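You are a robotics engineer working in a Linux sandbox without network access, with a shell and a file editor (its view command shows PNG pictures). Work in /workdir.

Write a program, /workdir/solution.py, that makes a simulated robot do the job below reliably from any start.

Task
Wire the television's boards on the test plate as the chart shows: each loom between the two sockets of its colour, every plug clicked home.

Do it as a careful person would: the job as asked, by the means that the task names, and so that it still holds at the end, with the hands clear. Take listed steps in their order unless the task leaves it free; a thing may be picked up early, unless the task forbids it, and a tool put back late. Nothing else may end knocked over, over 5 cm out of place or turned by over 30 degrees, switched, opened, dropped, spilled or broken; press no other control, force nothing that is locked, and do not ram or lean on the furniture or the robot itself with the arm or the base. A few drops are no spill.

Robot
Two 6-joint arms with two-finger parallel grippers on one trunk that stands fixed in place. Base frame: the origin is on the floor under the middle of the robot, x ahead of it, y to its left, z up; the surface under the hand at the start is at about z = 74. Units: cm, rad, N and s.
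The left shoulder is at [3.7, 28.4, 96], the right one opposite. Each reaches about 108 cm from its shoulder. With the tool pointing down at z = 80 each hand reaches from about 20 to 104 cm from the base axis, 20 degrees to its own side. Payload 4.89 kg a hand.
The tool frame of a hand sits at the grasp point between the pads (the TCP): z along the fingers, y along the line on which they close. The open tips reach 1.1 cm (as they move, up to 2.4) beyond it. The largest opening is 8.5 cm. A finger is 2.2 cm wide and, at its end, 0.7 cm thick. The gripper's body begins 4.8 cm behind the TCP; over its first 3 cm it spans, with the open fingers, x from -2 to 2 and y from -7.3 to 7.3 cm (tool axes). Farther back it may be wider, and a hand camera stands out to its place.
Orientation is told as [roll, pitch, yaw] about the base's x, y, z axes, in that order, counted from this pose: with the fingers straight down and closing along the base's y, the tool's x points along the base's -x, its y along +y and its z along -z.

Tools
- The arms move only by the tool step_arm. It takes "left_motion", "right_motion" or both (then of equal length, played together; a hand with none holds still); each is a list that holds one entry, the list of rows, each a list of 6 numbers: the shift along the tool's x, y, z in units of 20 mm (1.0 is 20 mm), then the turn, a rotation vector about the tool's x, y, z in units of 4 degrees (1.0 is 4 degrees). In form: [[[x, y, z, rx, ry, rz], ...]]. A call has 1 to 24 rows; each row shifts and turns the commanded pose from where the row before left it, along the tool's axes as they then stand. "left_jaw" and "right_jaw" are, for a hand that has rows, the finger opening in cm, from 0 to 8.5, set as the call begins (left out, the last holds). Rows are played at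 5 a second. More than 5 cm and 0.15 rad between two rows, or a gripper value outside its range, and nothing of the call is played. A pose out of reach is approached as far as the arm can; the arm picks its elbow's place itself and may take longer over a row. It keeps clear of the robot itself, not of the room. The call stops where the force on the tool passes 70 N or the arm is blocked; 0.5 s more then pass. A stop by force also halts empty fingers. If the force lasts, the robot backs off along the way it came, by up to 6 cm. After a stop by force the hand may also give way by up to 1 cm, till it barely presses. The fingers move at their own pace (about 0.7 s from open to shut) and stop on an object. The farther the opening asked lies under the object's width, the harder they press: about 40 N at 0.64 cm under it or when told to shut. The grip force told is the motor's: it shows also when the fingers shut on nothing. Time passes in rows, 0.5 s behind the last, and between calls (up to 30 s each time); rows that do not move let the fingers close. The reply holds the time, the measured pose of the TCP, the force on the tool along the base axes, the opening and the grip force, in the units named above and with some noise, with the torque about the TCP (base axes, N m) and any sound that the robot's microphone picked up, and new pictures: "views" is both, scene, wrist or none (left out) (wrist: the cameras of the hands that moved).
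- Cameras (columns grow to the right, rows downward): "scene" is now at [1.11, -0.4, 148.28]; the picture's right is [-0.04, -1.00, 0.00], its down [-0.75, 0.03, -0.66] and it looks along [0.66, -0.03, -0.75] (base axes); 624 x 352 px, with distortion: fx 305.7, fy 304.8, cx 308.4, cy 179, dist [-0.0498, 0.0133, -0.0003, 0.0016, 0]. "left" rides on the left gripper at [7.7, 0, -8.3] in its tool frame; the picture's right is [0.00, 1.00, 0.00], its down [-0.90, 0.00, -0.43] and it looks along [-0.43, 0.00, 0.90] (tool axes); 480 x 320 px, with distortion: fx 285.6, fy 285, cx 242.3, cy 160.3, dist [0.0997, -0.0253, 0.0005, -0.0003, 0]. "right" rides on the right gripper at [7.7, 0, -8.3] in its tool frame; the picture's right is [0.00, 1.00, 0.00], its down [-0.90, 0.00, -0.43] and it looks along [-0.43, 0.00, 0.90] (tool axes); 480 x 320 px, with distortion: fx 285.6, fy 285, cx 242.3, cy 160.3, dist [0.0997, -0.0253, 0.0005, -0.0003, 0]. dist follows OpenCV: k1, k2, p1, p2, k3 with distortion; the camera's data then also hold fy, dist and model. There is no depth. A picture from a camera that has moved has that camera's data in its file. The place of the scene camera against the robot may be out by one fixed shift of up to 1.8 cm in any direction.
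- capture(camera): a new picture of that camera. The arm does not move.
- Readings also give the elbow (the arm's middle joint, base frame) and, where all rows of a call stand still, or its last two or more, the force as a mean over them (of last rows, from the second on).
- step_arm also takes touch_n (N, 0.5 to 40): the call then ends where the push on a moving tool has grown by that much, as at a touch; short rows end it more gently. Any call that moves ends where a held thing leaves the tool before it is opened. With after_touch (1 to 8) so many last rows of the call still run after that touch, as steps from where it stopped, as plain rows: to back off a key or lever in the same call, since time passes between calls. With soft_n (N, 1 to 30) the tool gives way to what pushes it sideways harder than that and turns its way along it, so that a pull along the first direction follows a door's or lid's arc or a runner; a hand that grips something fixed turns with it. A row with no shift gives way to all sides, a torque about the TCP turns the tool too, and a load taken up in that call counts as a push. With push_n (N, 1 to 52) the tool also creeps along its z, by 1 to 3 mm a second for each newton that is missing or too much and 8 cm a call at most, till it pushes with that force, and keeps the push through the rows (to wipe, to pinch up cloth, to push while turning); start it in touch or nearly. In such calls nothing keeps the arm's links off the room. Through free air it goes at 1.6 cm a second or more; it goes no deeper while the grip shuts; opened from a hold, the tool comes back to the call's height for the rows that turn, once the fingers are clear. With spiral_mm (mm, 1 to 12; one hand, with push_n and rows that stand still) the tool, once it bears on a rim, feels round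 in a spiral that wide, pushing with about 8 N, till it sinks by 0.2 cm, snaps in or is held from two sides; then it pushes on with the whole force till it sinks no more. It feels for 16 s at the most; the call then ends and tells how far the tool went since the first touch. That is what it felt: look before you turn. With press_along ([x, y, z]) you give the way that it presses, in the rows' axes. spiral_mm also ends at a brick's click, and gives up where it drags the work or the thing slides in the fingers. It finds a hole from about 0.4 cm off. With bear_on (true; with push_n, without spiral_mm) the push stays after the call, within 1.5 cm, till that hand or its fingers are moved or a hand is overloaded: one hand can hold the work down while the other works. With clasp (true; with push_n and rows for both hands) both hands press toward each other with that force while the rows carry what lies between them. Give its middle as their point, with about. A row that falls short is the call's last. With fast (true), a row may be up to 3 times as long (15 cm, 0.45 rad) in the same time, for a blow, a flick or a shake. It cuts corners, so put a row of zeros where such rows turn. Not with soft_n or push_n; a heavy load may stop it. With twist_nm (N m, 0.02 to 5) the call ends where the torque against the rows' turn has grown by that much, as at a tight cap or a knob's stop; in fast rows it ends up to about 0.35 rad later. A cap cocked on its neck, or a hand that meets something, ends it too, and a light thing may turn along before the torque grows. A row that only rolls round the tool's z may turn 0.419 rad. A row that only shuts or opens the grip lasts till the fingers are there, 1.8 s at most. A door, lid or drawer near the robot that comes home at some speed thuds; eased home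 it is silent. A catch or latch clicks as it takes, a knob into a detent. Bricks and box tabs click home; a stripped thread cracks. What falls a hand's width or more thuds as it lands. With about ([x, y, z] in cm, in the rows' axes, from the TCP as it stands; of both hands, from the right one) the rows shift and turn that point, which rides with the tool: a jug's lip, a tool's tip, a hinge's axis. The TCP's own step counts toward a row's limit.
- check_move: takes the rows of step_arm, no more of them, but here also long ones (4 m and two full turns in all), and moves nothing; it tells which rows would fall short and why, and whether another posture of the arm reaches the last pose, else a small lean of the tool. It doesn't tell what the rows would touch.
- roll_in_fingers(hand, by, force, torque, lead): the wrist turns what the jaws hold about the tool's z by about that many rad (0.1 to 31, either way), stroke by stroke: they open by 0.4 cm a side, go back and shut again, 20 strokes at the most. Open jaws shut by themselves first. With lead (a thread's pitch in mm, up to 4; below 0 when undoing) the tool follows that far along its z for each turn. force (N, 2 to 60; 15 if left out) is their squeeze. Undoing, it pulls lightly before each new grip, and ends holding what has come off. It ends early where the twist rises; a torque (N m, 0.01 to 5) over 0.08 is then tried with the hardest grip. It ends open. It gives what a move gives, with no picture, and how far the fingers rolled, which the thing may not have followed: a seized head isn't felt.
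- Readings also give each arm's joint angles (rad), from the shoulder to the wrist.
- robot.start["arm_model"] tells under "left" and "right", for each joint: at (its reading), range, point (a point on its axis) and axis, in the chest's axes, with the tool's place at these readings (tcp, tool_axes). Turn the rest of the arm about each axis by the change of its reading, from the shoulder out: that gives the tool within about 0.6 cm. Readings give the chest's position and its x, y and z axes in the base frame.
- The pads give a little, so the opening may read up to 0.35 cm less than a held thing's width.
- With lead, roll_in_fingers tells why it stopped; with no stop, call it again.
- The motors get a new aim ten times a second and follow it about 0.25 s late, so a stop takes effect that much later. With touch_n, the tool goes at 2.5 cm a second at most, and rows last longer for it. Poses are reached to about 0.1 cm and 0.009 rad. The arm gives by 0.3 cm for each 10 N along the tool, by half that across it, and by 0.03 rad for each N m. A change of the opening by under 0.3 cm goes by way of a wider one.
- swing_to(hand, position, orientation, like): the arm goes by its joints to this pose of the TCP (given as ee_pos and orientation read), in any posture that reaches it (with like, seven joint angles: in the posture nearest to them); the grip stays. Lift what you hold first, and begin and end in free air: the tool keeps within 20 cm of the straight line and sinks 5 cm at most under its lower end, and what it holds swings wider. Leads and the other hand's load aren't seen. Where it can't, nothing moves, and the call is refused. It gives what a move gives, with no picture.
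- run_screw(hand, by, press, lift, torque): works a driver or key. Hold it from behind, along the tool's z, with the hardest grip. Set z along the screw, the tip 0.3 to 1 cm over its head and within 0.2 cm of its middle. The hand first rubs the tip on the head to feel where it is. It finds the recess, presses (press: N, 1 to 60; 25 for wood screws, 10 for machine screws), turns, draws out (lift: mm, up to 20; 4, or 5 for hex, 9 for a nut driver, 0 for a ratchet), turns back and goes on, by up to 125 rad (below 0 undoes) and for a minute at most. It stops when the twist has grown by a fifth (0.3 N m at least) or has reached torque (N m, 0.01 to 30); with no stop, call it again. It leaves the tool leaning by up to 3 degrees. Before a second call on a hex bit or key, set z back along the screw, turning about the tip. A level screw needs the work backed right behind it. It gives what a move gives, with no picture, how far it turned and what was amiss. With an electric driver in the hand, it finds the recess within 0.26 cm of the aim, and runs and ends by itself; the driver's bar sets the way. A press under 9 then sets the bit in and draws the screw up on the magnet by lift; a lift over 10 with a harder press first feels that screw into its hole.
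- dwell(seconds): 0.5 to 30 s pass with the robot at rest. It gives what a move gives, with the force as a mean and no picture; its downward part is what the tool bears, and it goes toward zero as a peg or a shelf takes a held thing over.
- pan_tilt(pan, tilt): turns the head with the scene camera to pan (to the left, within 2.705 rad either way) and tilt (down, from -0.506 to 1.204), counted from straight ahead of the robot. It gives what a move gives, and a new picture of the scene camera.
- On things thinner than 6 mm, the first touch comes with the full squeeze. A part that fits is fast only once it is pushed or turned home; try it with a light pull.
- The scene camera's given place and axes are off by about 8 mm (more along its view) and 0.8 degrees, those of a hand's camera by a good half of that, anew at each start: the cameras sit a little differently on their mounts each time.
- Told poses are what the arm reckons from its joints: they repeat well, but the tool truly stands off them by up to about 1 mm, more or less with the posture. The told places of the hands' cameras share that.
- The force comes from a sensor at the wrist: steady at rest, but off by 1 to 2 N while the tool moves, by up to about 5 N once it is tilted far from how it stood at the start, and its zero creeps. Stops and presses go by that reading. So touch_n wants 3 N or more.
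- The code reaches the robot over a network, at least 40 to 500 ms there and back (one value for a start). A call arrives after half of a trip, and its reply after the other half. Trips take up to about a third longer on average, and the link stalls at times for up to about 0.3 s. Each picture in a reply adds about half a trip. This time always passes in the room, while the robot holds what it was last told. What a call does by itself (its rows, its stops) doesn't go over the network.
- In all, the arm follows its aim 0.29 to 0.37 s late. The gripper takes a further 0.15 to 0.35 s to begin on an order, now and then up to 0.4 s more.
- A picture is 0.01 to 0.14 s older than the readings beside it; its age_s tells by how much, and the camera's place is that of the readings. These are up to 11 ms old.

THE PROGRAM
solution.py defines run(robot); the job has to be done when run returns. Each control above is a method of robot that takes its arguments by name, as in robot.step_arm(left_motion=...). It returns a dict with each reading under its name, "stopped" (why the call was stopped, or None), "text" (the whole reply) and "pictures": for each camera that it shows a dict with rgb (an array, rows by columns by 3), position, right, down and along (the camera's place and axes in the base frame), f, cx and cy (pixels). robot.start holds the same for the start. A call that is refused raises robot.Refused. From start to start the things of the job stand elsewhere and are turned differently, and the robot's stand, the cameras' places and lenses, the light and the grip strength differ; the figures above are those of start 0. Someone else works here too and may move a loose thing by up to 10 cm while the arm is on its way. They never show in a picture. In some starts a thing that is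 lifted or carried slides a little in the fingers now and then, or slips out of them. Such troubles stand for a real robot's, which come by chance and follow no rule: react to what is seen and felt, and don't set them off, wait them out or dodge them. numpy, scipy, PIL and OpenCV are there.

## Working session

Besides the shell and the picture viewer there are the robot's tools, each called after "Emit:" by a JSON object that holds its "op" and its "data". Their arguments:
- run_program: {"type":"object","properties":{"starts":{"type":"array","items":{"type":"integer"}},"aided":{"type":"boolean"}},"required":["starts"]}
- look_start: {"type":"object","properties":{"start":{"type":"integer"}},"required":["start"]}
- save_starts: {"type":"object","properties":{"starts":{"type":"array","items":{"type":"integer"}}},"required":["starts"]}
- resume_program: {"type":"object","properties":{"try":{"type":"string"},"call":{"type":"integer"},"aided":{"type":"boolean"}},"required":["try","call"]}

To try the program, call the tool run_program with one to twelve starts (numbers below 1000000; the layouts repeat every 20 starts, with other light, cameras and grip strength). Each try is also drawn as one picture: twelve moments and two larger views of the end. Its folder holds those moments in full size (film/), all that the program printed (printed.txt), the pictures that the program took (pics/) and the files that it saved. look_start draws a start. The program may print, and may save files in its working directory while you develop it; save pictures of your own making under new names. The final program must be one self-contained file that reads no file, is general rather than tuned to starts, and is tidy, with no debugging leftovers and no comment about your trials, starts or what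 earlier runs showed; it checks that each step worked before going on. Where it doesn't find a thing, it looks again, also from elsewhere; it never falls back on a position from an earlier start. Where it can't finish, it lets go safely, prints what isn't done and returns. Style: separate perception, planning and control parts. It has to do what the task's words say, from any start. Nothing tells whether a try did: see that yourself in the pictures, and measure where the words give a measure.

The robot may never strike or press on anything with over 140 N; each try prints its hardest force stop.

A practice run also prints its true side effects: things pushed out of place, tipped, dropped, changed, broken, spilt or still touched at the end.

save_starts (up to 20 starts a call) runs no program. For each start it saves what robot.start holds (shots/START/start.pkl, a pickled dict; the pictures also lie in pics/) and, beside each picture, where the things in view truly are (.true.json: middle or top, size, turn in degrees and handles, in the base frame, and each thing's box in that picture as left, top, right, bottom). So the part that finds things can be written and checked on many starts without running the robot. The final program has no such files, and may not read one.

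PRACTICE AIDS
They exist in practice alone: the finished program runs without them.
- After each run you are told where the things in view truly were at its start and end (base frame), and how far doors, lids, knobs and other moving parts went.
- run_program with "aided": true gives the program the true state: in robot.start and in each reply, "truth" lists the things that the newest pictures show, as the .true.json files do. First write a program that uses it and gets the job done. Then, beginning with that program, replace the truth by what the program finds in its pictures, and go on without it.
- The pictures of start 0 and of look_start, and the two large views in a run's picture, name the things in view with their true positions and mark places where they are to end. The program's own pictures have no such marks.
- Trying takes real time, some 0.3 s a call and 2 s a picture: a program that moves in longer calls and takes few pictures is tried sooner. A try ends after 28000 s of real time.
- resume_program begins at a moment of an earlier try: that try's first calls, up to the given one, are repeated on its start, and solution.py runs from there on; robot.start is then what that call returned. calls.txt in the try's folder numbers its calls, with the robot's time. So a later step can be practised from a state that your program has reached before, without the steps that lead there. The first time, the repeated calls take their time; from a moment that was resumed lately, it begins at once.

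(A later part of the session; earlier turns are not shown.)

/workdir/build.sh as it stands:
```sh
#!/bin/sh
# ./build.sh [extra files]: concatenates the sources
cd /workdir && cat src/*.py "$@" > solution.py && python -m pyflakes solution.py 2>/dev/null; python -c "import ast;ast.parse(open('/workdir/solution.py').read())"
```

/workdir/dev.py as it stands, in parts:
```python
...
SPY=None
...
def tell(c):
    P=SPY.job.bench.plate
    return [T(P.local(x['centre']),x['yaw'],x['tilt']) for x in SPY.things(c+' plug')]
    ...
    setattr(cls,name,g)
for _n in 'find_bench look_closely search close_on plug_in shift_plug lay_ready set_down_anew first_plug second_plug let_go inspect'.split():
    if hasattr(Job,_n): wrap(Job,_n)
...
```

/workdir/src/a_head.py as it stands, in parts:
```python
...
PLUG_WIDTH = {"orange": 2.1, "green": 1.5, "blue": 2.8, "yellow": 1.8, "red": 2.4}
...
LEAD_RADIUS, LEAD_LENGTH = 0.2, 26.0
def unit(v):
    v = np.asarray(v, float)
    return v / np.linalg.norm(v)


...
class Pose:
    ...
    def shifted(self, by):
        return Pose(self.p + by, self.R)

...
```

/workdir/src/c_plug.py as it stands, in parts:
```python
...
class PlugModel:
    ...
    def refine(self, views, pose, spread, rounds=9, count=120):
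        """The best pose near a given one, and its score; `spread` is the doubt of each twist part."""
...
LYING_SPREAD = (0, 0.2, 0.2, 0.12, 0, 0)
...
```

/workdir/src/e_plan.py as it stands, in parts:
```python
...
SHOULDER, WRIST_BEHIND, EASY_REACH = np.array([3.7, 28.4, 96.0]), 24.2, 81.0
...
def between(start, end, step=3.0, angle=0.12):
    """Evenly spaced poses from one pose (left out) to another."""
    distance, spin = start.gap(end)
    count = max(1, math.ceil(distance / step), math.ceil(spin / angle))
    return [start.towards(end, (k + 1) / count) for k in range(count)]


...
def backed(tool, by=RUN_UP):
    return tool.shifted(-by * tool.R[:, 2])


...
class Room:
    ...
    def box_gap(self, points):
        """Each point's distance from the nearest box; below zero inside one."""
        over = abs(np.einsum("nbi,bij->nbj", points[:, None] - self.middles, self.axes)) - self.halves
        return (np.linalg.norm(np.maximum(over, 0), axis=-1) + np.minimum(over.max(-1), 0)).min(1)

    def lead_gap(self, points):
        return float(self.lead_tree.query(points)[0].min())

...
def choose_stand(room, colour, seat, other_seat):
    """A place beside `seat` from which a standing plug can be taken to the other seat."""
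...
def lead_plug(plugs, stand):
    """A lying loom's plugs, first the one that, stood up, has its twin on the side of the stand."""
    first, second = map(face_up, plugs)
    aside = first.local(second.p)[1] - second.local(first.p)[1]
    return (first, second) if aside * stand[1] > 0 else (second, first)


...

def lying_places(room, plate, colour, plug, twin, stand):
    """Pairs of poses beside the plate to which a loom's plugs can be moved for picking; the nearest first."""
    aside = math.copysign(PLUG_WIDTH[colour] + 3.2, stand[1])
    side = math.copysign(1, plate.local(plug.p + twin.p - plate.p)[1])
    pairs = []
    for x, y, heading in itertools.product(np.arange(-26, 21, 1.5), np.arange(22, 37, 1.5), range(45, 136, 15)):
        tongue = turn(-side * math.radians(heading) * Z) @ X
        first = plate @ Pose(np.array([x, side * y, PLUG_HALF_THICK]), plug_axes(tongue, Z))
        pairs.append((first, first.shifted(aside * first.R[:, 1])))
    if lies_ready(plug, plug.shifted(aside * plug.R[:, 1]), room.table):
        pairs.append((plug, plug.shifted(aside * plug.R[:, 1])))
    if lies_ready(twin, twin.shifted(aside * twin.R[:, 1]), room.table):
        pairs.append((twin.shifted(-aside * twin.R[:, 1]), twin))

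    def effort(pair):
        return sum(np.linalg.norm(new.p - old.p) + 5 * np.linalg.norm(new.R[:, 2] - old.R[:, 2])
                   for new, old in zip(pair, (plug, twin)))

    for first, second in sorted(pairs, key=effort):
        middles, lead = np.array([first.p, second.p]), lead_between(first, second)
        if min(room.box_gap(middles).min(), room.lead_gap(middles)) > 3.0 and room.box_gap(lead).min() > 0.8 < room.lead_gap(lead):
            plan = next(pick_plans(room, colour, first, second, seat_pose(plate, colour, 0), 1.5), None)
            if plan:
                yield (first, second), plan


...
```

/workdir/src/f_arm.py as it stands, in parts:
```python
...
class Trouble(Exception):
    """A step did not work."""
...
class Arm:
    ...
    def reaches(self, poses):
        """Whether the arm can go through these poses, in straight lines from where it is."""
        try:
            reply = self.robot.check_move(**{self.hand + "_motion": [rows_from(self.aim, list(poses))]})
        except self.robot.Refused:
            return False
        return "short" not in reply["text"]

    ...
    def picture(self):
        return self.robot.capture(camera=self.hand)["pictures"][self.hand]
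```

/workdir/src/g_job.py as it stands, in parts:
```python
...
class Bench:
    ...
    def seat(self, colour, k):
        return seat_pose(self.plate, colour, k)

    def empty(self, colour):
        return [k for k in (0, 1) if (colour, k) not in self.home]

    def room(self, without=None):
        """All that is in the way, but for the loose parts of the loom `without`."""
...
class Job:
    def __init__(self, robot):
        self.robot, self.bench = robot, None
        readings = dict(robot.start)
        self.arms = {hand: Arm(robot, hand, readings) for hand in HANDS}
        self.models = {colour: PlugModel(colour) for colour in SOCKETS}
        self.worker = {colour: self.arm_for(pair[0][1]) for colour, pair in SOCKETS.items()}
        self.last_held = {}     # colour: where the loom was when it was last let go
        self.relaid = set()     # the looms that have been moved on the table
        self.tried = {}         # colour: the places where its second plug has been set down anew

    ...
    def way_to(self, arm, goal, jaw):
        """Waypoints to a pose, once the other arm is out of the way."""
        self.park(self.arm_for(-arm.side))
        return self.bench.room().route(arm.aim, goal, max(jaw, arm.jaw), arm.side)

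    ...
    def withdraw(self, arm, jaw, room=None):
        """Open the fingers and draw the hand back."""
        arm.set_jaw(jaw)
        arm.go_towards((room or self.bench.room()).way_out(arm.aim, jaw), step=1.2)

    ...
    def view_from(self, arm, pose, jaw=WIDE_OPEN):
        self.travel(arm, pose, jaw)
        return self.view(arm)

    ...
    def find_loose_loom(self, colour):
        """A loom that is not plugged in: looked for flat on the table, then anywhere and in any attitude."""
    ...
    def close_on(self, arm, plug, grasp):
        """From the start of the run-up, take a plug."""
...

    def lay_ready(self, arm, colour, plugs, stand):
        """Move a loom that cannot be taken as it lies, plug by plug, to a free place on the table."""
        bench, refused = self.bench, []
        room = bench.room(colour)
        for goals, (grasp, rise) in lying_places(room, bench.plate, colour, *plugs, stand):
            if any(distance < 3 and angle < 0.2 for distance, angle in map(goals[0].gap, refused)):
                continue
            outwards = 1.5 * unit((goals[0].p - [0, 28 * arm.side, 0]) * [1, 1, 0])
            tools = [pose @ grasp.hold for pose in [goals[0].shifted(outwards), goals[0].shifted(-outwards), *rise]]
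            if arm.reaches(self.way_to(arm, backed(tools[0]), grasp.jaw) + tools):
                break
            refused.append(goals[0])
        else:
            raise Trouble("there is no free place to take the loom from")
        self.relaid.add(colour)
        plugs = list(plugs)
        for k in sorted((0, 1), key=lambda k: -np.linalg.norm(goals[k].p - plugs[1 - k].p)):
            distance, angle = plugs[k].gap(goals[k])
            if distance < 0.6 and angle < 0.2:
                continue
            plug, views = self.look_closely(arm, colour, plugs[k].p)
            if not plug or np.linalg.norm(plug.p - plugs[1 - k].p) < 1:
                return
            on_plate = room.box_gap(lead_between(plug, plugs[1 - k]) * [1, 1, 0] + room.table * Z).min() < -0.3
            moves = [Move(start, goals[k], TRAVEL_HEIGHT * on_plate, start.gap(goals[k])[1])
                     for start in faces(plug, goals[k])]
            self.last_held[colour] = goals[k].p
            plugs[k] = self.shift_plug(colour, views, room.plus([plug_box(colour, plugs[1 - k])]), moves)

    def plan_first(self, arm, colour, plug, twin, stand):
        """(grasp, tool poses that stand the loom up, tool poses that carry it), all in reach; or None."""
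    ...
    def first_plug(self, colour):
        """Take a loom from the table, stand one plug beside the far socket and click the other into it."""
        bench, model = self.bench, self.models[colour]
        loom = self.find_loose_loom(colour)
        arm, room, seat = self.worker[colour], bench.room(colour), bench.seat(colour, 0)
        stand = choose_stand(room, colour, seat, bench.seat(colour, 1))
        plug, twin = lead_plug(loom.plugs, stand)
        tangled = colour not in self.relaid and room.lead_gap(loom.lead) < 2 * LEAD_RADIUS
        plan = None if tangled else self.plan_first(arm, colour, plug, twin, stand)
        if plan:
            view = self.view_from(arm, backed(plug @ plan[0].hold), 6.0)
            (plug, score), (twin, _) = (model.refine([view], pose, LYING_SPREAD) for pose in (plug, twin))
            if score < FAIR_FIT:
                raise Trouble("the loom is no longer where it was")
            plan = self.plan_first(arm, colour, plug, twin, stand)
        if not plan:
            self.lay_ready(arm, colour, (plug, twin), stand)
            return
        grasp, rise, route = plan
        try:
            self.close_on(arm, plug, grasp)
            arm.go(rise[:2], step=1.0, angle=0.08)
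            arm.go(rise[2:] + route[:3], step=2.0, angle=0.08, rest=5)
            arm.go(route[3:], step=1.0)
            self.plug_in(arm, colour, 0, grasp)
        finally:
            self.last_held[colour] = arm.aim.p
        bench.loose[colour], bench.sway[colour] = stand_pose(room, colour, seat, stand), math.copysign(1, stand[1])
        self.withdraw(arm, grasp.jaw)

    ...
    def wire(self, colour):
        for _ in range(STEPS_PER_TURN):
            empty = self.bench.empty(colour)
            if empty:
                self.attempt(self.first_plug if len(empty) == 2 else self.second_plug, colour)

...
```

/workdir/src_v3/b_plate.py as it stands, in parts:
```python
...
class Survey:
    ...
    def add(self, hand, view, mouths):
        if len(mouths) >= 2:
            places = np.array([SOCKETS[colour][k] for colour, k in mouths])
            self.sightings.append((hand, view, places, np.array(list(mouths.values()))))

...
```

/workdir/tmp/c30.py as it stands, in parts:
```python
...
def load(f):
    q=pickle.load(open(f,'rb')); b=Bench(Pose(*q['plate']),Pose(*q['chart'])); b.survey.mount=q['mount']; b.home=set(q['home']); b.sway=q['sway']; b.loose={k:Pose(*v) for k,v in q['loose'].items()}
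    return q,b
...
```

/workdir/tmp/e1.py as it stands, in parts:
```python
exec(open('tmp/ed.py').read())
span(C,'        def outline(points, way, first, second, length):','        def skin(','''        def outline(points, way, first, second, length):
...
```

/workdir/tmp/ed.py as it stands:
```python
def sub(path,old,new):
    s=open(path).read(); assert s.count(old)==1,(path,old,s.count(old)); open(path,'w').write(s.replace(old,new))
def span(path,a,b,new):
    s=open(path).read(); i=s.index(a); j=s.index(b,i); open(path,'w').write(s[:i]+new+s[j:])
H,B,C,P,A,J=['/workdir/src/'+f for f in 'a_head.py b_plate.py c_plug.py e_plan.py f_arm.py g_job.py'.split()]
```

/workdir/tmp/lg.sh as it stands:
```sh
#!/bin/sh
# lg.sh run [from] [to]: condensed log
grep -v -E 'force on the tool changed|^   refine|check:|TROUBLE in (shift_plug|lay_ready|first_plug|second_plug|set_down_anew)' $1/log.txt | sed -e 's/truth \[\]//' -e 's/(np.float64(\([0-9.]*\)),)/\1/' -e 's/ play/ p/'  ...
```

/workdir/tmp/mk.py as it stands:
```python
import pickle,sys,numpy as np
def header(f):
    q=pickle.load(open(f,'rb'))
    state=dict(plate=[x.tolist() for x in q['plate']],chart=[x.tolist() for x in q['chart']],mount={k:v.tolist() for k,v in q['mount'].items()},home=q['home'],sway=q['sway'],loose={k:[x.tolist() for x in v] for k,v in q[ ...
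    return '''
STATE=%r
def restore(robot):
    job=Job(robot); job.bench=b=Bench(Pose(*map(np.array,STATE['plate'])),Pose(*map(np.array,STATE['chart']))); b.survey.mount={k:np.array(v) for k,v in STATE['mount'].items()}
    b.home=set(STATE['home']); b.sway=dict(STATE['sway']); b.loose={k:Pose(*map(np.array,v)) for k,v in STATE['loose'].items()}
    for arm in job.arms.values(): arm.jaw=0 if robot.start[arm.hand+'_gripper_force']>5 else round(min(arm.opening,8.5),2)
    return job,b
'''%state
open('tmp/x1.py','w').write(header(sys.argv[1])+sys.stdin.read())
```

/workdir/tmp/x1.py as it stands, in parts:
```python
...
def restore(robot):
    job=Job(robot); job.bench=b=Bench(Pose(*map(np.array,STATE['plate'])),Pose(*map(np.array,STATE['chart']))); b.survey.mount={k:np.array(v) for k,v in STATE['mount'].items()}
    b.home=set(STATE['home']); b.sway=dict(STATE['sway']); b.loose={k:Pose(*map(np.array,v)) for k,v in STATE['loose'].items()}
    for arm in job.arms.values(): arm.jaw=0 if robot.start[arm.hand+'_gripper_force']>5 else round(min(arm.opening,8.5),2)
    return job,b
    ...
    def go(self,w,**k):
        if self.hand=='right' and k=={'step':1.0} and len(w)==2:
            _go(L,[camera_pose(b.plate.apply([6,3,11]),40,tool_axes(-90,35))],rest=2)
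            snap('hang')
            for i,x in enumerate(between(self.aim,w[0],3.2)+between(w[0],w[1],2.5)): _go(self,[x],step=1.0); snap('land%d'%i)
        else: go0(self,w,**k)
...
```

```bash
cd /workdir && ls runs/041_start38 | head -30; cat tmp/c30.py; cat tmp/pm.py; sh tmp/lg.sh runs/041_start38 1 24
```

```text
calls.txt
film
film.png
log.txt
p003_find_bench.pkl
p005_find_bench.pkl
p007_find_bench.pkl
p009_find_bench.pkl
p011_find_bench.pkl
p014_find_bench.pkl
p016_find_bench.pkl
p018_find_bench.pkl
p020_find_bench.pkl
p023_look_over.pkl
p027_b_look_closely.pkl
p030_b_look_closely.pkl
p042_b_look_closely.pkl
p045_b_look_closely.pkl
p057_look_over.pkl
p061_b_first_plug.pkl
p072_b_plug_in.pkl
p079_b_look_closely.pkl
p082_b_look_closely.pkl
p1000_b_look_closely.pkl
p1004_b_look_closely.pkl
p1007_b_look_closely.pkl
p100_b_look_closely.pkl
p1011_b_look_closely.pkl
p1015_b_look_closely.pkl
p1018_b_look_closely.pkl
import pickle,time,numpy as np
src=''.join(open('src/'+f).read() for f in ['a_head.py','b_plate.py','c_plug.py','e_plan.py','f_arm.py','g_job.py'])
exec(src)
np.set_printoptions(precision=2,suppress=True)
def load(f):
    q=pickle.load(open(f,'rb')); b=Bench(Pose(*q['plate']),Pose(*q['chart'])); b.survey.mount=q['mount']; b.home=set(q['home']); b.sway=q['sway']; b.loose={k:Pose(*v) for k,v in q['loose'].items()}
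    return q,b
def P(b,p,a,n):
    a=unit(a); n=unit(np.array(n)-a*(a@n)); return b.plate@Pose(np.array(p),plug_axes(a,n))
import sys,cv2,numpy as np,pickle
out,sc,cols=sys.argv[1],float(sys.argv[2]),int(sys.argv[3])
ims=[np.ascontiguousarray(pickle.load(open(f,'rb'))['rgb'][...,::-1]) for f in sys.argv[4:]]
ims=[cv2.resize(i,(int(480*sc),int(320*sc)),interpolation=cv2.INTER_CUBIC if sc>=1 else cv2.INTER_AREA) for i in ims]
for i,f in zip(ims,sys.argv[4:]): cv2.putText(i,f.split('/')[-1][:-4],(4,14),0,0.5,(0,255,255),1)
while len(ims)%cols: ims.append(ims[0]*0)
cv2.imwrite(out,np.vstack([np.hstack(ims[i:i+cols]) for i in range(0,len(ims),cols)]))
[0] find_bench
   plate [68.44 4.05 74.04] 0.15 chart [17.70 2.60 0] rms 0.27 [9, 3, 5, 5, 9, 4, 5, 5]
[20] first_plug blue
[23] lay_ready right blue [P([1.47 -27.85 0.50] a[0.24 0.97 0] n[0 0 1.00]) P([4.33 -28.42 0.50] a[0.02 1.00 0] n[0 0 1.00])] [-1.00 8.00]
[24] look_closely right blue [72.85 -24.36 74.54]
   look_closely -> [P([4.47 -28.49 0.50] a[0 1.00 0] n[0 0 1.00]) [. .]]
[30] shift_plug P([7.00 -29.50 0.50] a[0 1.00 0] n[0 0 1.00]) 0.0
[32] close_on right P([4.47 -28.49 0.50] a[0 1.00 0] n[0 0 1.00]) G(slant0 at[-0.40 0 -2.75] p0.55 c0.32)
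   opening 0.31 off [-0.09 -0.02 -0.08]
[39] look_closely right blue [69.98 -23.80 74.54]
   look_closely -> [P([1.61 -27.92 0.51] a[0.26 0.96 -0.10] n[0.03 0.10 0.99]) [. .]]
[45] shift_plug P([1.00 -29.50 0.50] a[0 1.00 0] n[0 0 1.00]) 0.0
[47] close_on right P([1.61 -27.92 0.51] a[0.26 0.96 -0.10] n[0.03 0.10 0.99]) G(slant50 at[0.44 0 -2.36] p0.35 c0.57)
   opening 0.31 off [-0.09 0.11 -0.26]
[54] first_plug blue
   plan_first P([0.84 -29.32 0.50] a[0.10 1.00 0] n[0 0 1.00]) twin [0 6.04 0.04] (-1.0, 8.0) swing 0 top 23
   plan_first P([0.89 -29.26 0.50] a[0.09 1.00 0] n[0 0 1.00]) twin [0 6.08 -0.10] (-1.0, 8.0) swing 0 top 23
[63] close_on right P([0.89 -29.26 0.50] a[0.09 1.00 0] n[0 0 1.00]) G(slant55 at[0.40 0 0.04] p0.65 c0.12)
   opening 2.81 off [-0.21 -0.15 -0.01]
[70] plug_in right blue 0 G(slant55 at[0.40 0 0.04] p0.65 c0.12)
   press (4,) True went [-0.09 0.03 -0.96] force [1.10 0.20 0.30] opening 2.81
[76] second_plug blue
[76] look_closely right blue [72.43 11.56 76.89]
   look_closely -> [P([6.51 7.80 1.33] a[-0.70 0.54 -0.47] n[-0.39 0.27 0.88]) [. .]]
```

```bash
cd /workdir && python3 - <<'E'
import pickle,cv2,numpy as np
ims=[]
for f in ['p023_look_over','p027_b_look_closely','p030_b_look_closely','p057_look_over']:
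    q=pickle.load(open('runs/041_start38/%s.pkl'%f,'rb')); ims.append(cv2.resize(np.ascontiguousarray(q['rgb'][...,::-1]),None,fx=1.9,fy=1.9,interpolation=cv2.INTER_CUBIC))
cv2.imwrite('tmp/m.png',np.vstack([np.hstack(ims[:2]),np.hstack(ims[2:])]))
E
```

```text
(no output)
```

View /workdir/tmp/m.png

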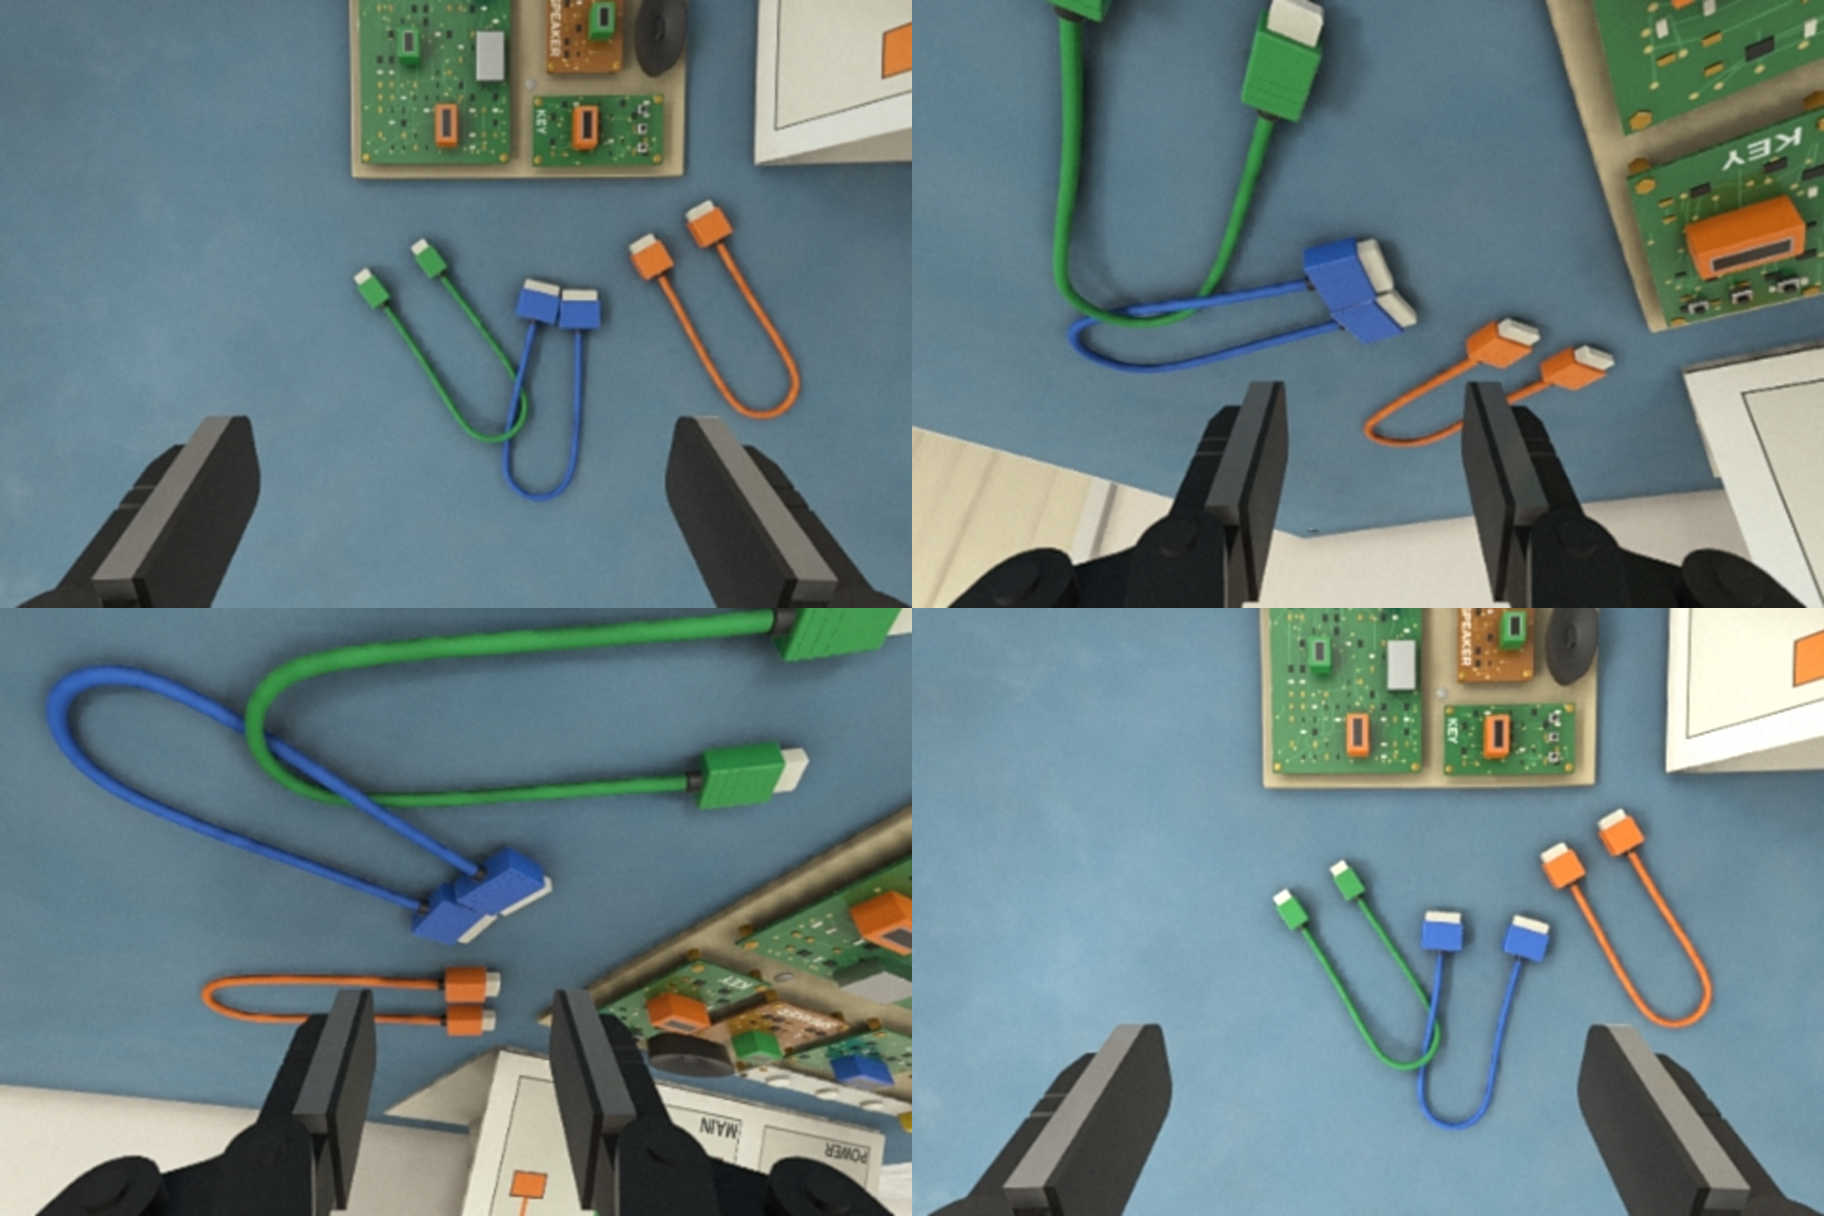

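```bash
cd /workdir && python3 tmp/mk.py runs/041_start38/p057_look_over.pkl <<'E'
def _run(robot):
    job,b=restore(robot); c='blue'; L=job.arms['left']; arm=job.arms['right']
    loom=job.find_loose_loom(c); room,seat=b.room(c),b.seat(c,0)
    stand=choose_stand(room,c,seat,b.seat(c,1)); plug,twin=lead_plug(loom.plugs,stand)
    grasp,rise,route=job.plan_first(arm,c,plug,twin,stand)
    view=job.view_from(arm,backed(plug@grasp.hold),6.0)
    (plug,score),(twin,_)=(job.models[c].refine([view],pose,LYING_SPREAD) for pose in (plug,twin))
    grasp,rise,route=job.plan_first(arm,c,plug,twin,stand)
    job.close_on(arm,plug,grasp)
    def snap(t):
        old=SPY.tag; SPY.tag=t; SPY.capture(camera='scene'); arm.picture(); SPY.tag=old; print('snap',t,tell(c),tell('green'))
    snap('a')
    arm.go(rise[:1],step=1.0,angle=0.08)
    for i,x in enumerate(between(rise[0],rise[1],30,0.55)): arm.go([x],step=1.0,angle=0.08); snap('up%d'%i)
    for i,x in enumerate(between(rise[1],rise[2],5.5)): arm.go([x],step=2.0,angle=0.08); snap('lift%d'%i)
    arm.go([rise[1]],step=2.0); snap('down')
    arm.go([rise[0],plug@grasp.hold],step=1.0,angle=0.08); snap('flat')
    job.withdraw(arm,grasp.jaw)
    job.relaid.add(c)
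    while len(b.empty(c))==2: job.first_plug(c)
    snap('end')
E
./build.sh dev.py tmp/x1.py
```

```text
(no output)
```

Emit:
{"op": "resume_program", "data": {"try": "041_start38", "call": 54, "aided": true}}

```text
start 38: the program crashed; ended at 179 s after 48 calls; force stops 0; side effects: none; picture: runs/055_start38/film.png
truly, at the start (base frame, cm): red loom middle [57.3, 38.0, 74.3]; red plug middle [53.5, 30.3, 74.5], turned 65.0 degrees; red plug middle [57.2, 29.8, 74.5], turned -58.0 degrees; yellow loom middle [67.6, 36.1, 74.3]; yellow plug middle [69.6, 28.2, 74.5], turned -79.0 degrees; yellow plug middle [74.0, 29.7, 74.5], turned 129.0 degrees; blue loom middle [70.5, -32.4, 74.4]; blue plug middle [70.1, -23.9, 74.6], turned 76.0 degrees; blue plug middle [73.0, -24.5, 74.5], turned 76.0 degrees; green loom middle [64.8, -28.6, 74.5]; green plug middle [58.0, -22.9, 74.5], turned 54.0 degrees; green plug middle [62.1, -20.8, 74.5], turned 34.0 degrees; orange loom middle [84.1, -26.7, 74.3]; orange plug middle [78.0, -20.7, 74.5], turned 41.0 degrees; orange plug middle [81.9, -18.4, 74.5], turned -86.0 degrees; wiring chart middle [94.7, 6.8, 87.3], turned -90.0 degrees
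truly, at the end (base frame, cm): red loom middle [57.3, 38.0, 74.3]; red plug middle [53.5, 30.3, 74.5], turned 65.0 degrees; red plug middle [57.2, 29.8, 74.5], turned -58.0 degrees; yellow loom middle [67.6, 36.1, 74.3]; yellow plug middle [69.6, 28.2, 74.5], turned -79.0 degrees; yellow plug middle [74.0, 29.7, 74.5], turned 129.0 degrees; blue loom middle [65.6, -34.8, 75.0]; blue plug middle [69.0, -27.4, 74.9], turned 53.0 degrees; blue plug middle [73.5, -31.3, 74.5], turned 45.0 degrees; green loom middle [68.5, -32.0, 74.6]; green plug middle [61.8, -26.7, 74.5], turned -139.0 degrees; green plug middle [64.8, -24.3, 74.5], turned 130.0 degrees; orange loom middle [84.1, -26.7, 74.3]; orange plug middle [78.0, -20.7, 74.5], turned 41.0 degrees; orange plug middle [81.9, -18.4, 74.5], turned -86.0 degrees
snap a [[0.88 -29.45 0.56] y85 t85, [6.98 -29.96 0.46] y-105 t90] [[-10.02 -27.72 0.46] y56 t90, [-5.91 -25.73 0.46] y40 t90]
snap up0 [[0.88 -29.35 1.66] y85 t56, [6.98 -29.96 0.46] y72 t89] [[-10.02 -27.72 0.56] y123 t85, [-5.91 -25.63 0.56] y124 t85]
snap up1 [[0.88 -29.45 1.96] y85 t26, [6.98 -29.76 0.66] y73 t68] [[-9.92 -27.82 0.66] y126 t69, [-6.01 -25.53 0.66] y125 t68]
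snap up2 [[0.88 -29.35 2.96] y85 t4, [7.08 -29.46 0.96] y69 t47] [[-9.42 -28.12 0.96] y131 t53, [-5.91 -25.33 0.86] y129 t57]
snap lift0 [[0.88 -29.35 8.26] y85 t4, [6.98 -29.56 1.16] y36 t53] [[-7.72 -29.83 1.06] y132 t43, [-4.11 -27.13 1.06] y131 t40]
snap lift1 [[0.88 -29.45 13.66] y85 t4, [7.48 -29.66 1.66] y-19 t49] [[-7.12 -30.63 0.76] y129 t64, [-3.62 -27.84 0.86] y132 t58]
snap lift2 [[0.88 -29.35 18.96] y85 t4, [2.66 -36.25 1.36] y-35 t5] [[-6.82 -30.83 0.66] y-137 t90, [-3.62 -28.34 0.86] y-166 t77]
snap down [[0.88 -29.45 2.96] y85 t4, [2.56 -36.25 1.36] y-11 t7] [[-6.92 -30.93 0.66] y-137 t90, [-3.62 -28.34 0.86] y-166 t75]
snap flat [[0.88 -29.35 0.56] y82 t85] [[-6.72 -30.73 0.46] y-112 t90, [-3.32 -28.24 0.46] y-180 t90]
Traceback (most recent call last):
  File "solution.py", line 1842, in run
    try: _run(SPY)
         ~~~~^^^^^
  File "solution.py", line 1870, in _run
    while len(b.empty(c))==2: job.first_plug(c)
                              ~~~~~~~~~~~~~~^^^
  File "solution.py", line 1786, in g
    try: r=f(self,*a,**k)
           ~^^^^^^^^^^^^^
  File "solution.py", line 1606, in first_plug
    raise Trouble("the loom is no longer where it was")
<run_path>.Trouble: the loom is no longer where it was
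```

```bash
cd /workdir && python3 - <<'E'
import pickle,cv2,numpy as np,glob
fs=sorted(glob.glob('runs/055_start38/p*.pkl'))
ims=[]
for f in fs:
    q=pickle.load(open(f,'rb')); im=np.ascontiguousarray(q['rgb'][...,::-1])
    if q['cam']=='scene':
        im=cv2.resize(im[110:250,350:560],(480,320),interpolation=cv2.INTER_CUBIC)
    elif not any(t in f for t in ('look_over','flat')): continue
    cv2.putText(im,f.split('/')[-1][:-4],(4,14),0,0.5,(0,255,255),1); ims.append(im)
while len(ims)%4: ims.append(ims[0]*0)
cv2.imwrite('tmp/m.png',np.vstack([np.hstack(ims[i:i+4]) for i in range(0,len(ims),4)]))
E
```

```text
(no output)
```

View /workdir/tmp/m.png

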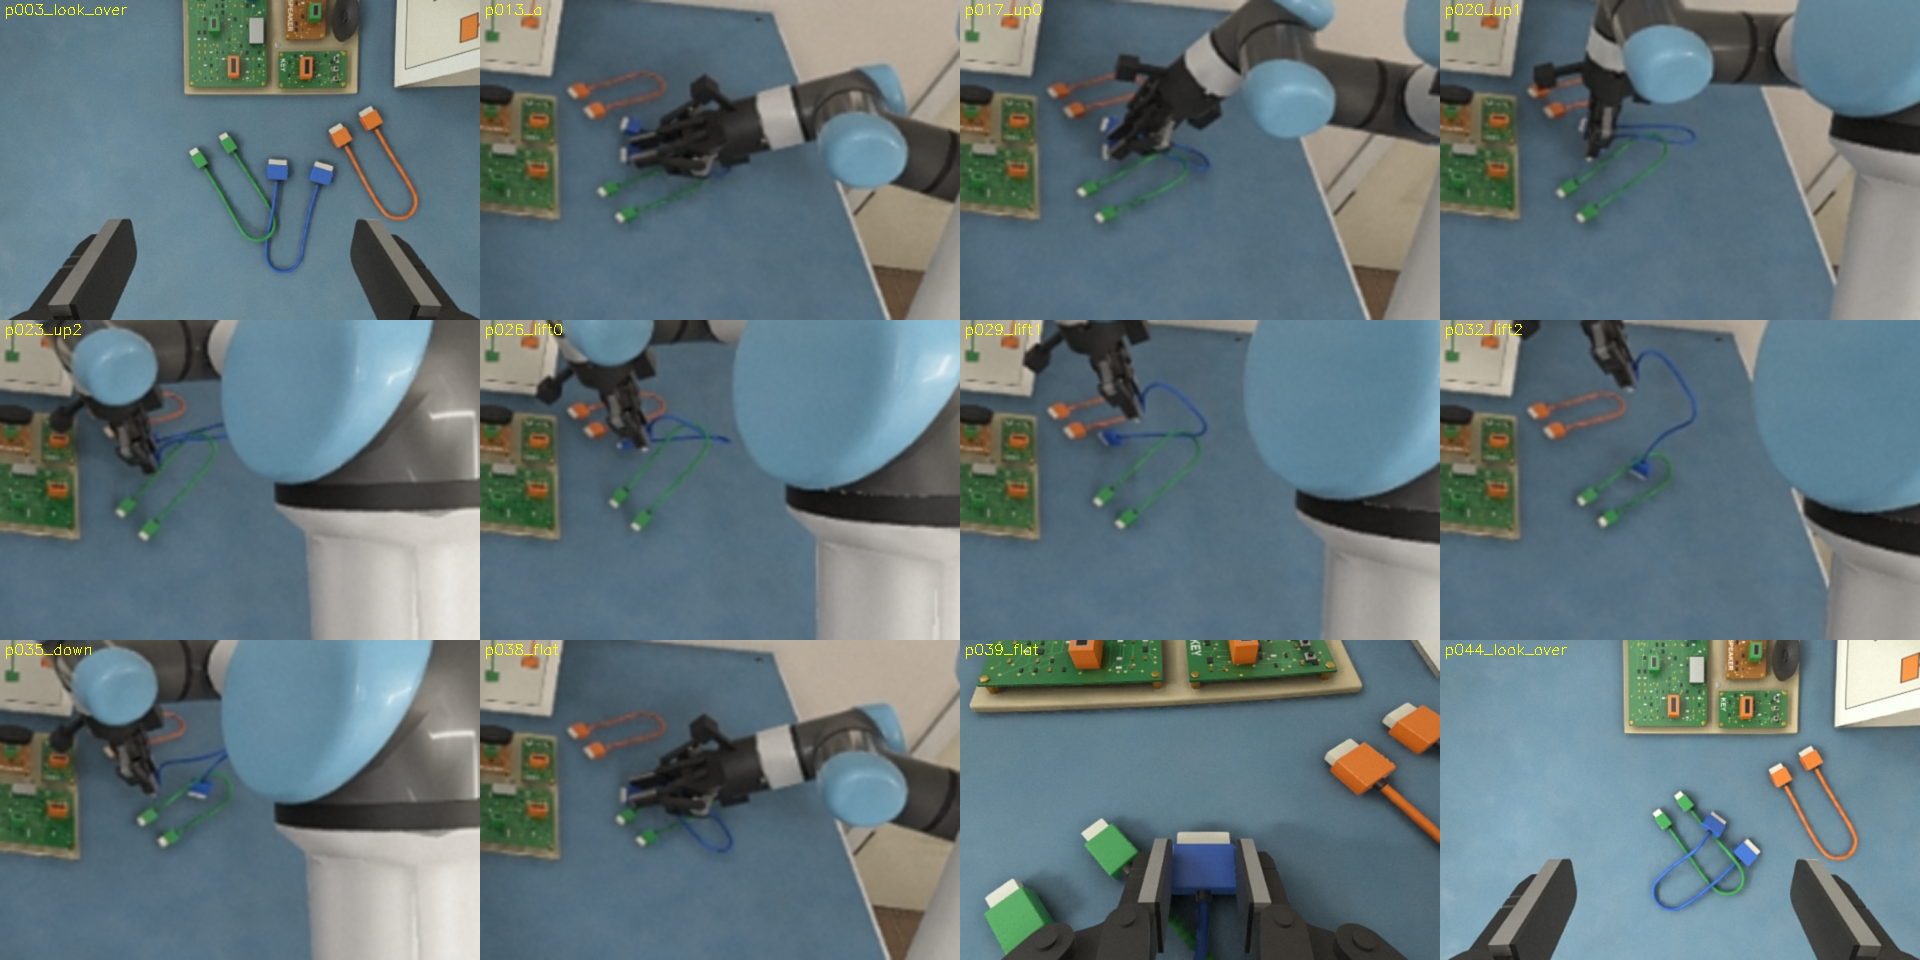

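```bash
cd /workdir && rm -rf src_v4 && cp -r src src_v4 && python3 - <<'E'
exec(open('tmp/ed.py').read())
span(J,'    def lay_ready(','        plugs = list(plugs)\n','''    def free_place(self, arm, colour, plugs, stand, apart):
        """A place from which the arm can take a loom, so far apart from other leads: (its plugs, their way up)."""
        refused = []
        for goals, (grasp, rise) in lying_places(self.bench.room(colour), self.bench.plate, colour, plugs, stand, apart):
            if any(distance < 3 and angle < 0.2 for distance, angle in map(goals[0].gap, refused)):
                continue
            outwards = 1.5 * unit((goals[0].p - SHOULDER * [1, arm.side, 1]) * [1, 1, 0])
            tools = [pose @ grasp.hold for pose in [goals[0].shifted(outwards), goals[0].shifted(-outwards), *rise]]
            if arm.reaches(self.way_to(arm, backed(tools[0]), grasp.jaw) + tools):
                return goals, rise
            refused.append(goals[0])
        raise Trouble("there is no free place to take the loom from")

    def lift_clear(self, arm, colour, plugs, stand, grasp, rise):
        """Lift a loom out of the leads that cross it and lay it down away from them, which flattens it again."""
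        self.lifted.add(colour)
        (goal, _), way_up = self.free_place(arm, colour, plugs, stand, 5.0)
        flat, low, upright, high = (pose @ grasp.hold for pose in [goal.shifted(0.2 * Z), *way_up])
        self.close_on(arm, plugs[0], grasp)
        self.last_held[colour] = goal.p
        arm.go(rise[:2], step=1.0, angle=0.08)
        arm.go([rise[2].shifted(7 * Z), high.shifted(7 * Z), high], step=2.0, angle=0.08, rest=5)
        arm.go([upright, low, flat], step=1.0, angle=0.08)
        self.withdraw(arm, grasp.jaw)

    def lay_ready(self, arm, colour, plugs, stand):
        """Move a loom that cannot be taken as it lies, plug by plug, to a free place on the table."""
        room = self.bench.room(colour)
        goals, _ = self.free_place(arm, colour, plugs, stand, 0.8)
''')
sub(J,'''        tangled = colour not in self.relaid and room.lead_gap(loom.lead) < 2 * LEAD_RADIUS
        plan = None if tangled else self.plan_first(arm, colour, plug, twin, stand)
''','''        plan = self.plan_first(arm, colour, plug, twin, stand)
''')
sub(J,'''        grasp, rise, route = plan
        try:
''','''        grasp, rise, route = plan
        if colour not in self.lifted and room.lead_gap(loom.lead) < 2 * LEAD_RADIUS:
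            self.lift_clear(arm, colour, (plug, twin), stand, grasp, rise)
            return
        try:
''')
sub(J,"        self.relaid = set()     # the looms that have been moved on the table\n","        self.lifted = set()     # the looms that have been lifted out of crossing leads\n")
sub(P,'''def lying_places(room, plate, colour, plug, twin, stand):
    """Pairs of poses beside the plate to which a loom's plugs can be moved for picking; the nearest first."""
    aside = math.copysign(PLUG_WIDTH[colour] + 3.2, stand[1])
''','''def lying_places(room, plate, colour, plugs, stand, apart):
    """Pairs of poses beside the plate to which a loom's plugs can be moved for picking; the nearest first."""
    (plug, twin), aside = plugs, math.copysign(PLUG_WIDTH[colour] + 3.2, stand[1])
''')
sub(P,"for new, old in zip(pair, (plug, twin)))","for new, old in zip(pair, plugs))")
sub(P,'''        if min(room.box_gap(middles).min(), room.lead_gap(middles)) > 3.0 and room.box_gap(lead).min() > 0.8 < room.lead_gap(lead):
''','''        if (min(room.box_gap(middles).min(), room.lead_gap(middles)) > 3.0
                and room.box_gap(lead).min() > 0.8 and room.lead_gap(lead) > apart):
''')
sub('dev.py',"shift_plug lay_ready","shift_plug lay_ready lift_clear free_place")
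E
python3 tmp/mk.py runs/041_start38/p057_look_over.pkl <<'E'
def _run(robot):
    job,b=restore(robot)
    job.wire('blue')
    job.wire('green')
E
./build.sh dev.py tmp/x1.py
```

```text
(no output)
```

Emit:
{"op": "resume_program", "data": {"try": "041_start38", "call": 54, "aided": true}}

```text
start 38: the program ran to its end; ended at 989 s after 408 calls; force stops 0; side effects: none; picture: runs/056_start38/film.png
truly, at the start (base frame, cm): red loom middle [57.3, 38.0, 74.3]; red plug middle [53.5, 30.3, 74.5], turned 65.0 degrees; red plug middle [57.2, 29.8, 74.5], turned -58.0 degrees; yellow loom middle [67.6, 36.1, 74.3]; yellow plug middle [69.6, 28.2, 74.5], turned -79.0 degrees; yellow plug middle [74.0, 29.7, 74.5], turned 129.0 degrees; blue loom middle [70.5, -32.4, 74.4]; blue plug middle [70.1, -23.9, 74.6], turned 76.0 degrees; blue plug middle [73.0, -24.5, 74.5], turned 76.0 degrees; green loom middle [64.8, -28.6, 74.5]; green plug middle [58.0, -22.9, 74.5], turned 54.0 degrees; green plug middle [62.1, -20.8, 74.5], turned 34.0 degrees; orange loom middle [84.1, -26.7, 74.3]; orange plug middle [78.0, -20.7, 74.5], turned 41.0 degrees; orange plug middle [81.9, -18.4, 74.5], turned -86.0 degrees; wiring chart middle [94.7, 6.8, 87.3], turned -90.0 degrees
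truly, at the end (base frame, cm): red loom middle [57.3, 38.0, 74.3]; red plug middle [53.5, 30.3, 74.5], turned 65.0 degrees; red plug middle [57.2, 29.8, 74.5], turned -58.0 degrees; yellow loom middle [67.6, 36.1, 74.3]; yellow plug middle [69.6, 28.2, 74.5], turned -79.0 degrees; yellow plug middle [74.0, 29.7, 74.5], turned 129.0 degrees; blue loom middle [60.2, -41.9, 74.7]; blue plug middle [57.2, -31.4, 74.5], turned 71.0 degrees; green loom middle [67.8, -7.1, 84.7]; green plug middle [61.0, -6.5, 77.2], turned -180.0 degrees; green plug middle [74.0, -5.0, 77.3], turned 179.0 degrees; orange loom middle [84.1, -26.7, 74.3]; orange plug middle [78.0, -20.7, 74.5], turned -71.0 degrees; orange plug middle [81.9, -18.4, 74.5], turned -53.0 degrees; wiring chart middle [94.7, 6.8, 87.3], turned -90.0 degrees
blue: the right arm was stopped: out of reach
blue: the fingers shut to 0.04 cm on a width of 0.40 cm
blue: the plug lies where neither it nor its lead can be taken
blue: the plug lies where neither it nor its lead can be taken
blue: the plug lies where neither it nor its lead can be taken
blue: the plug lies where neither it nor its lead can be taken
blue: the plug lies where neither it nor its lead can be taken
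blue: the plug lies where neither it nor its lead can be taken
blue: the plug lies where neither it nor its lead can be taken
```

```bash
cd /workdir && W=200 sh tmp/lg.sh runs/056_start38 1 50; grep -n check: runs/056_start38/log.txt | head -5 | cut -c1-220; python3 tmp/pm.py tmp/m.png 1 4 $(ls runs/056_start38/p*.pkl | head -12)
```

```text
[0] first_plug blue
   plan_first P([0.82 -29.31 0.50] a[0.09 1.00 0] n[0 0 1.00]) twin [0 6.05 0] (0.7, 8.3) swing 0 top 23
   plan_first P([0.89 -29.35 0.50] a[0.08 1.00 0] n[0 0 1.00]) twin [0 6.07 -0.06] (0.7, 8.3) swing 0 top 23
[9] lift_clear right blue [P([0.89 -29.35 0.50] a[0.08 1.00 0] n[0 0 1.00]) P([6.93 -29.92 0.50] a[0.29 0.96 0] n[0 0 1.00])] [0.70 8.30] G(slant55 at[0.40 0 0.04] p0.50 c0.17) [P([0.73 -31.26 3.77] a
[9] free_place right blue [P([0.89 -29.35 0.50] a[0.08 1.00 0] n[0 0 1.00]) P([6.93 -29.92 0.50] a[0.29 0.96 0] n[0 0 1.00])] [0.70 8.30] 5.00
   free_place -> [[P([10 -35.50 0.50] a[0.71 0.71 0] n[0 0 1.00]) P([14.24 -39.74 0.50] a[0.71 0.71 0] n[0 0 1.00])] [P([10 -35.50 2.00] a[0.71 0.71 0] n[0 0 1.00]) P([10 -35.50 3.00] a[0 0 -1.00] n[0
[10] close_on right P([0.89 -29.35 0.50] a[0.08 1.00 0] n[0 0 1.00]) G(slant55 at[0.40 0 0.04] p0.50 c0.17)
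   opening 2.81 off [-0.02 0.03 0.07]
      [15] ['right hand out of reach, approached as far as the arm can: row 21 (row 21: joint 3 at its end (1 is at the shoulder); short by 0.5 cm and 0.017 rad)']
   TROUBLE in lift_clear the right arm was stopped: out of reach
[15] let_go
      [16] ['right hand out of reach, approached as far as the arm can: row 1 (row 1: joint 3 at its end (1 is at the shoulder); short by 0.4 cm and 0.017 rad)']
      [17] ['heard: thud']
      [18] ['right hand out of reach, approached as far as the arm can: row 1 (row 1: joint 3 at its end (1 is at the shoulder); short by 0.9 cm and 0.0 rad)']
[18] first_plug blue
[21] search right blue [[78.54 -31.43 74.54] [75.37 -25.78 74.54] [54.46 -0.99 74.04] [78.46 -0.93 74.04]] 2
   search -> [P([10.45 -41.42 1.31] a[-0.40 -0.41 -0.82] n[0.55 0.62 -0.57]) P([4.56 -38.87 0.75] a[-0.62 -0.78 -0.11] n[0.06 0.09 -0.99])]
   truth [[10.45 -41.57 1.16] y-134 t35, [4.55 -38.96 0.66] y-81 t84]
   plan_first P([10.45 -41.42 1.31] a[-0.40 -0.41 -0.82] n[-0.55 -0.62 0.57]) twin [1.33 6.05 1.75] (0.7, 8.3) None
[33] lay_ready right blue [P([10.45 -41.42 1.31] a[-0.40 -0.41 -0.82] n[-0.55 -0.62 0.57]) P([4.56 -38.87 0.75] a[-0.62 -0.78 -0.11] n[-0.06 -0.09 0.99])] [0.70 8.30]
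[33] free_place right blue [P([10.45 -41.42 1.31] a[-0.40 -0.41 -0.82] n[-0.55 -0.62 0.57]) P([4.56 -38.87 0.75] a[-0.62 -0.78 -0.11] n[-0.06 -0.09 0.99])] [0.70 8.30] 0.80
   free_place -> [[P([-9.50 -35.50 0.50] a[0.26 0.97 0] n[0 0 1.00]) P([-3.70 -37.05 0.50] a[0.26 0.97 0] n[0 0 1.00])] [P([-9.50 -35.50 2.00] a[0.26 0.97 0] n[0 0 1.00]) P([-9.50 -35.50 3.00] a[0 0 -
[37] look_closely right blue [73.11 -34.82 74.79]
   look_closely -> [P([4.65 -38.90 0.57] a[-0.60 -0.78 -0.17] n[-0.01 -0.20 0.98]) [. .]]
   truth [[10.45 -41.57 1.16] y-134 t35, [4.55 -38.96 0.66] y-81 t84]
[43] shift_plug 2
[45] close_on right P([4.65 -38.90 0.57] a[-0.60 -0.78 -0.17] n[-0.01 -0.20 0.98]) G(slant20 at[-0.02 0 -2.68] p0.55 c0.86)
   TROUBLE in close_on the fingers shut to 0.04 cm on a width of 0.40 cm
[48] let_go
[50] first_plug blue
[53] search right blue [[64.84 -33.02 74.54] [79.00 -37.35 75.35] [54.46 -0.99 74.04] [78.46 -0.93 74.04]] 2
   search -> [P([10.43 -41.42 1.29] a[-0.40 -0.42 -0.81] n[0.57 0.58 -0.58]) P([4.14 -38.54 0.50] a[-0.79 -0.61 0] n[0 0 1.00])]
   truth [[10.45 -41.57 1.16] y-134 t36, [4.16 -38.56 0.56] y-140 t84]
   plan_first P([10.43 -41.42 1.29] a[-0.40 -0.42 -0.81] n[-0.57 -0.58 0.58]) twin [1.43 6.53 1.95] (0.7, 8.3) None
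[65] lay_ready right blue [P([10.43 -41.42 1.29] a[-0.40 -0.42 -0.81] n[-0.57 -0.58 0.58]) P([4.14 -38.54 0.50] a[-0.79 -0.61 0] n[0 0 1.00])] [0.70 8.30]
[65] free_place right blue [P([10.43 -41.42 1.29] a[-0.40 -0.42 -0.81] n[-0.57 -0.58 0.58]) P([4.14 -38.54 0.50] a[-0.79 -0.61 0] n[0 0 1.00])] [0.70 8.30] 0.80
   free_place -> [[P([-11.00 -35.50 0.50] a[0.26 0.97 0] n[0 0 1.00]) P([-5.20 -37.05 0.50] a[0.26 0.97 0] n[0 0 1.00])] [P([-11.00 -35.50 2.00] a[0.26 0.97 0] n[0 0 1.00]) P([-11.00 -35.50 3.00] a[0 
[70] look_closely right blue [72.69 -34.48 74.54]
   look_closely -> [P([4.25 -38.50 0.50] a[-0.78 -0.62 0] n[0 0 1.00]) [. .]]
   truth [[10.45 -41.57 1.16] y-134 t36, [4.16 -38.56 0.56] y-140 t84]
[76] shift_plug 2
[78] close_on right P([4.26 -38.57 0.86] a[-0.75 -0.66 0] n[0 0 1.00]) G(slant0 at[-0.40 0 -5.05] p0.55 c1.07)
   opening 0.31 off [0.09 -0.09 -0.06]
   shift_plug -> P([-5.20 -37.05 0.50] a[0.26 0.97 0] n[0 0 1.00])
   truth [[2.34 -43.55 1.86] y44 t114, [-6.34 -38.53 0.46] y79 t90]
[87] look_closely right blue [78.99 -37.35 75.33]
   look_closely -> [None [. . .]]
   truth [[2.34 -43.55 1.86] y44 t114, [-6.34 -38.53 0.46] y79 t90]
[96] first_plug blue
[99] search right blue [[63.34 -33.02 74.54] [78.99 -37.35 75.33] [54.46 -0.99 74.04] [78.46 -0.93 74.04]] 2
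23:      [34] check: right hand would fall short: row 1, 2, 3, 4, 5, 6 (row 1: joint 6 at its end (1 is at the shoulder); short by 6.3 cm and 0.942 rad; another posture of the arm r
24:      [35] check: right hand would fall short: row 1, 2, 3, 4, 5, 6 (row 1: joint 6 at its end (1 is at the shoulder); short by 9.7 cm and 0.995 rad; another posture of the arm r
25:      [36] check: right hand would fall short: row 1, 2, 3, 4, 5, 6 (row 1: joint 6 at its end (1 is at the shoulder); short by 11.3 cm and 1.274 rad; another posture of the arm 
44:      [66] check: right hand would fall short: row 1, 2, 3, 4, 5, 6 (row 1: joint 6 at its end (1 is at the shoulder); short by 8.3 cm and 0.96 rad; another posture of the arm re
45:      [67] check: right hand would fall short: row 1, 2, 3, 4, 5, 6 (row 1: joint 6 at its end (1 is at the shoulder); short by 7.6 cm and 1.047 rad; another posture of the arm r
```

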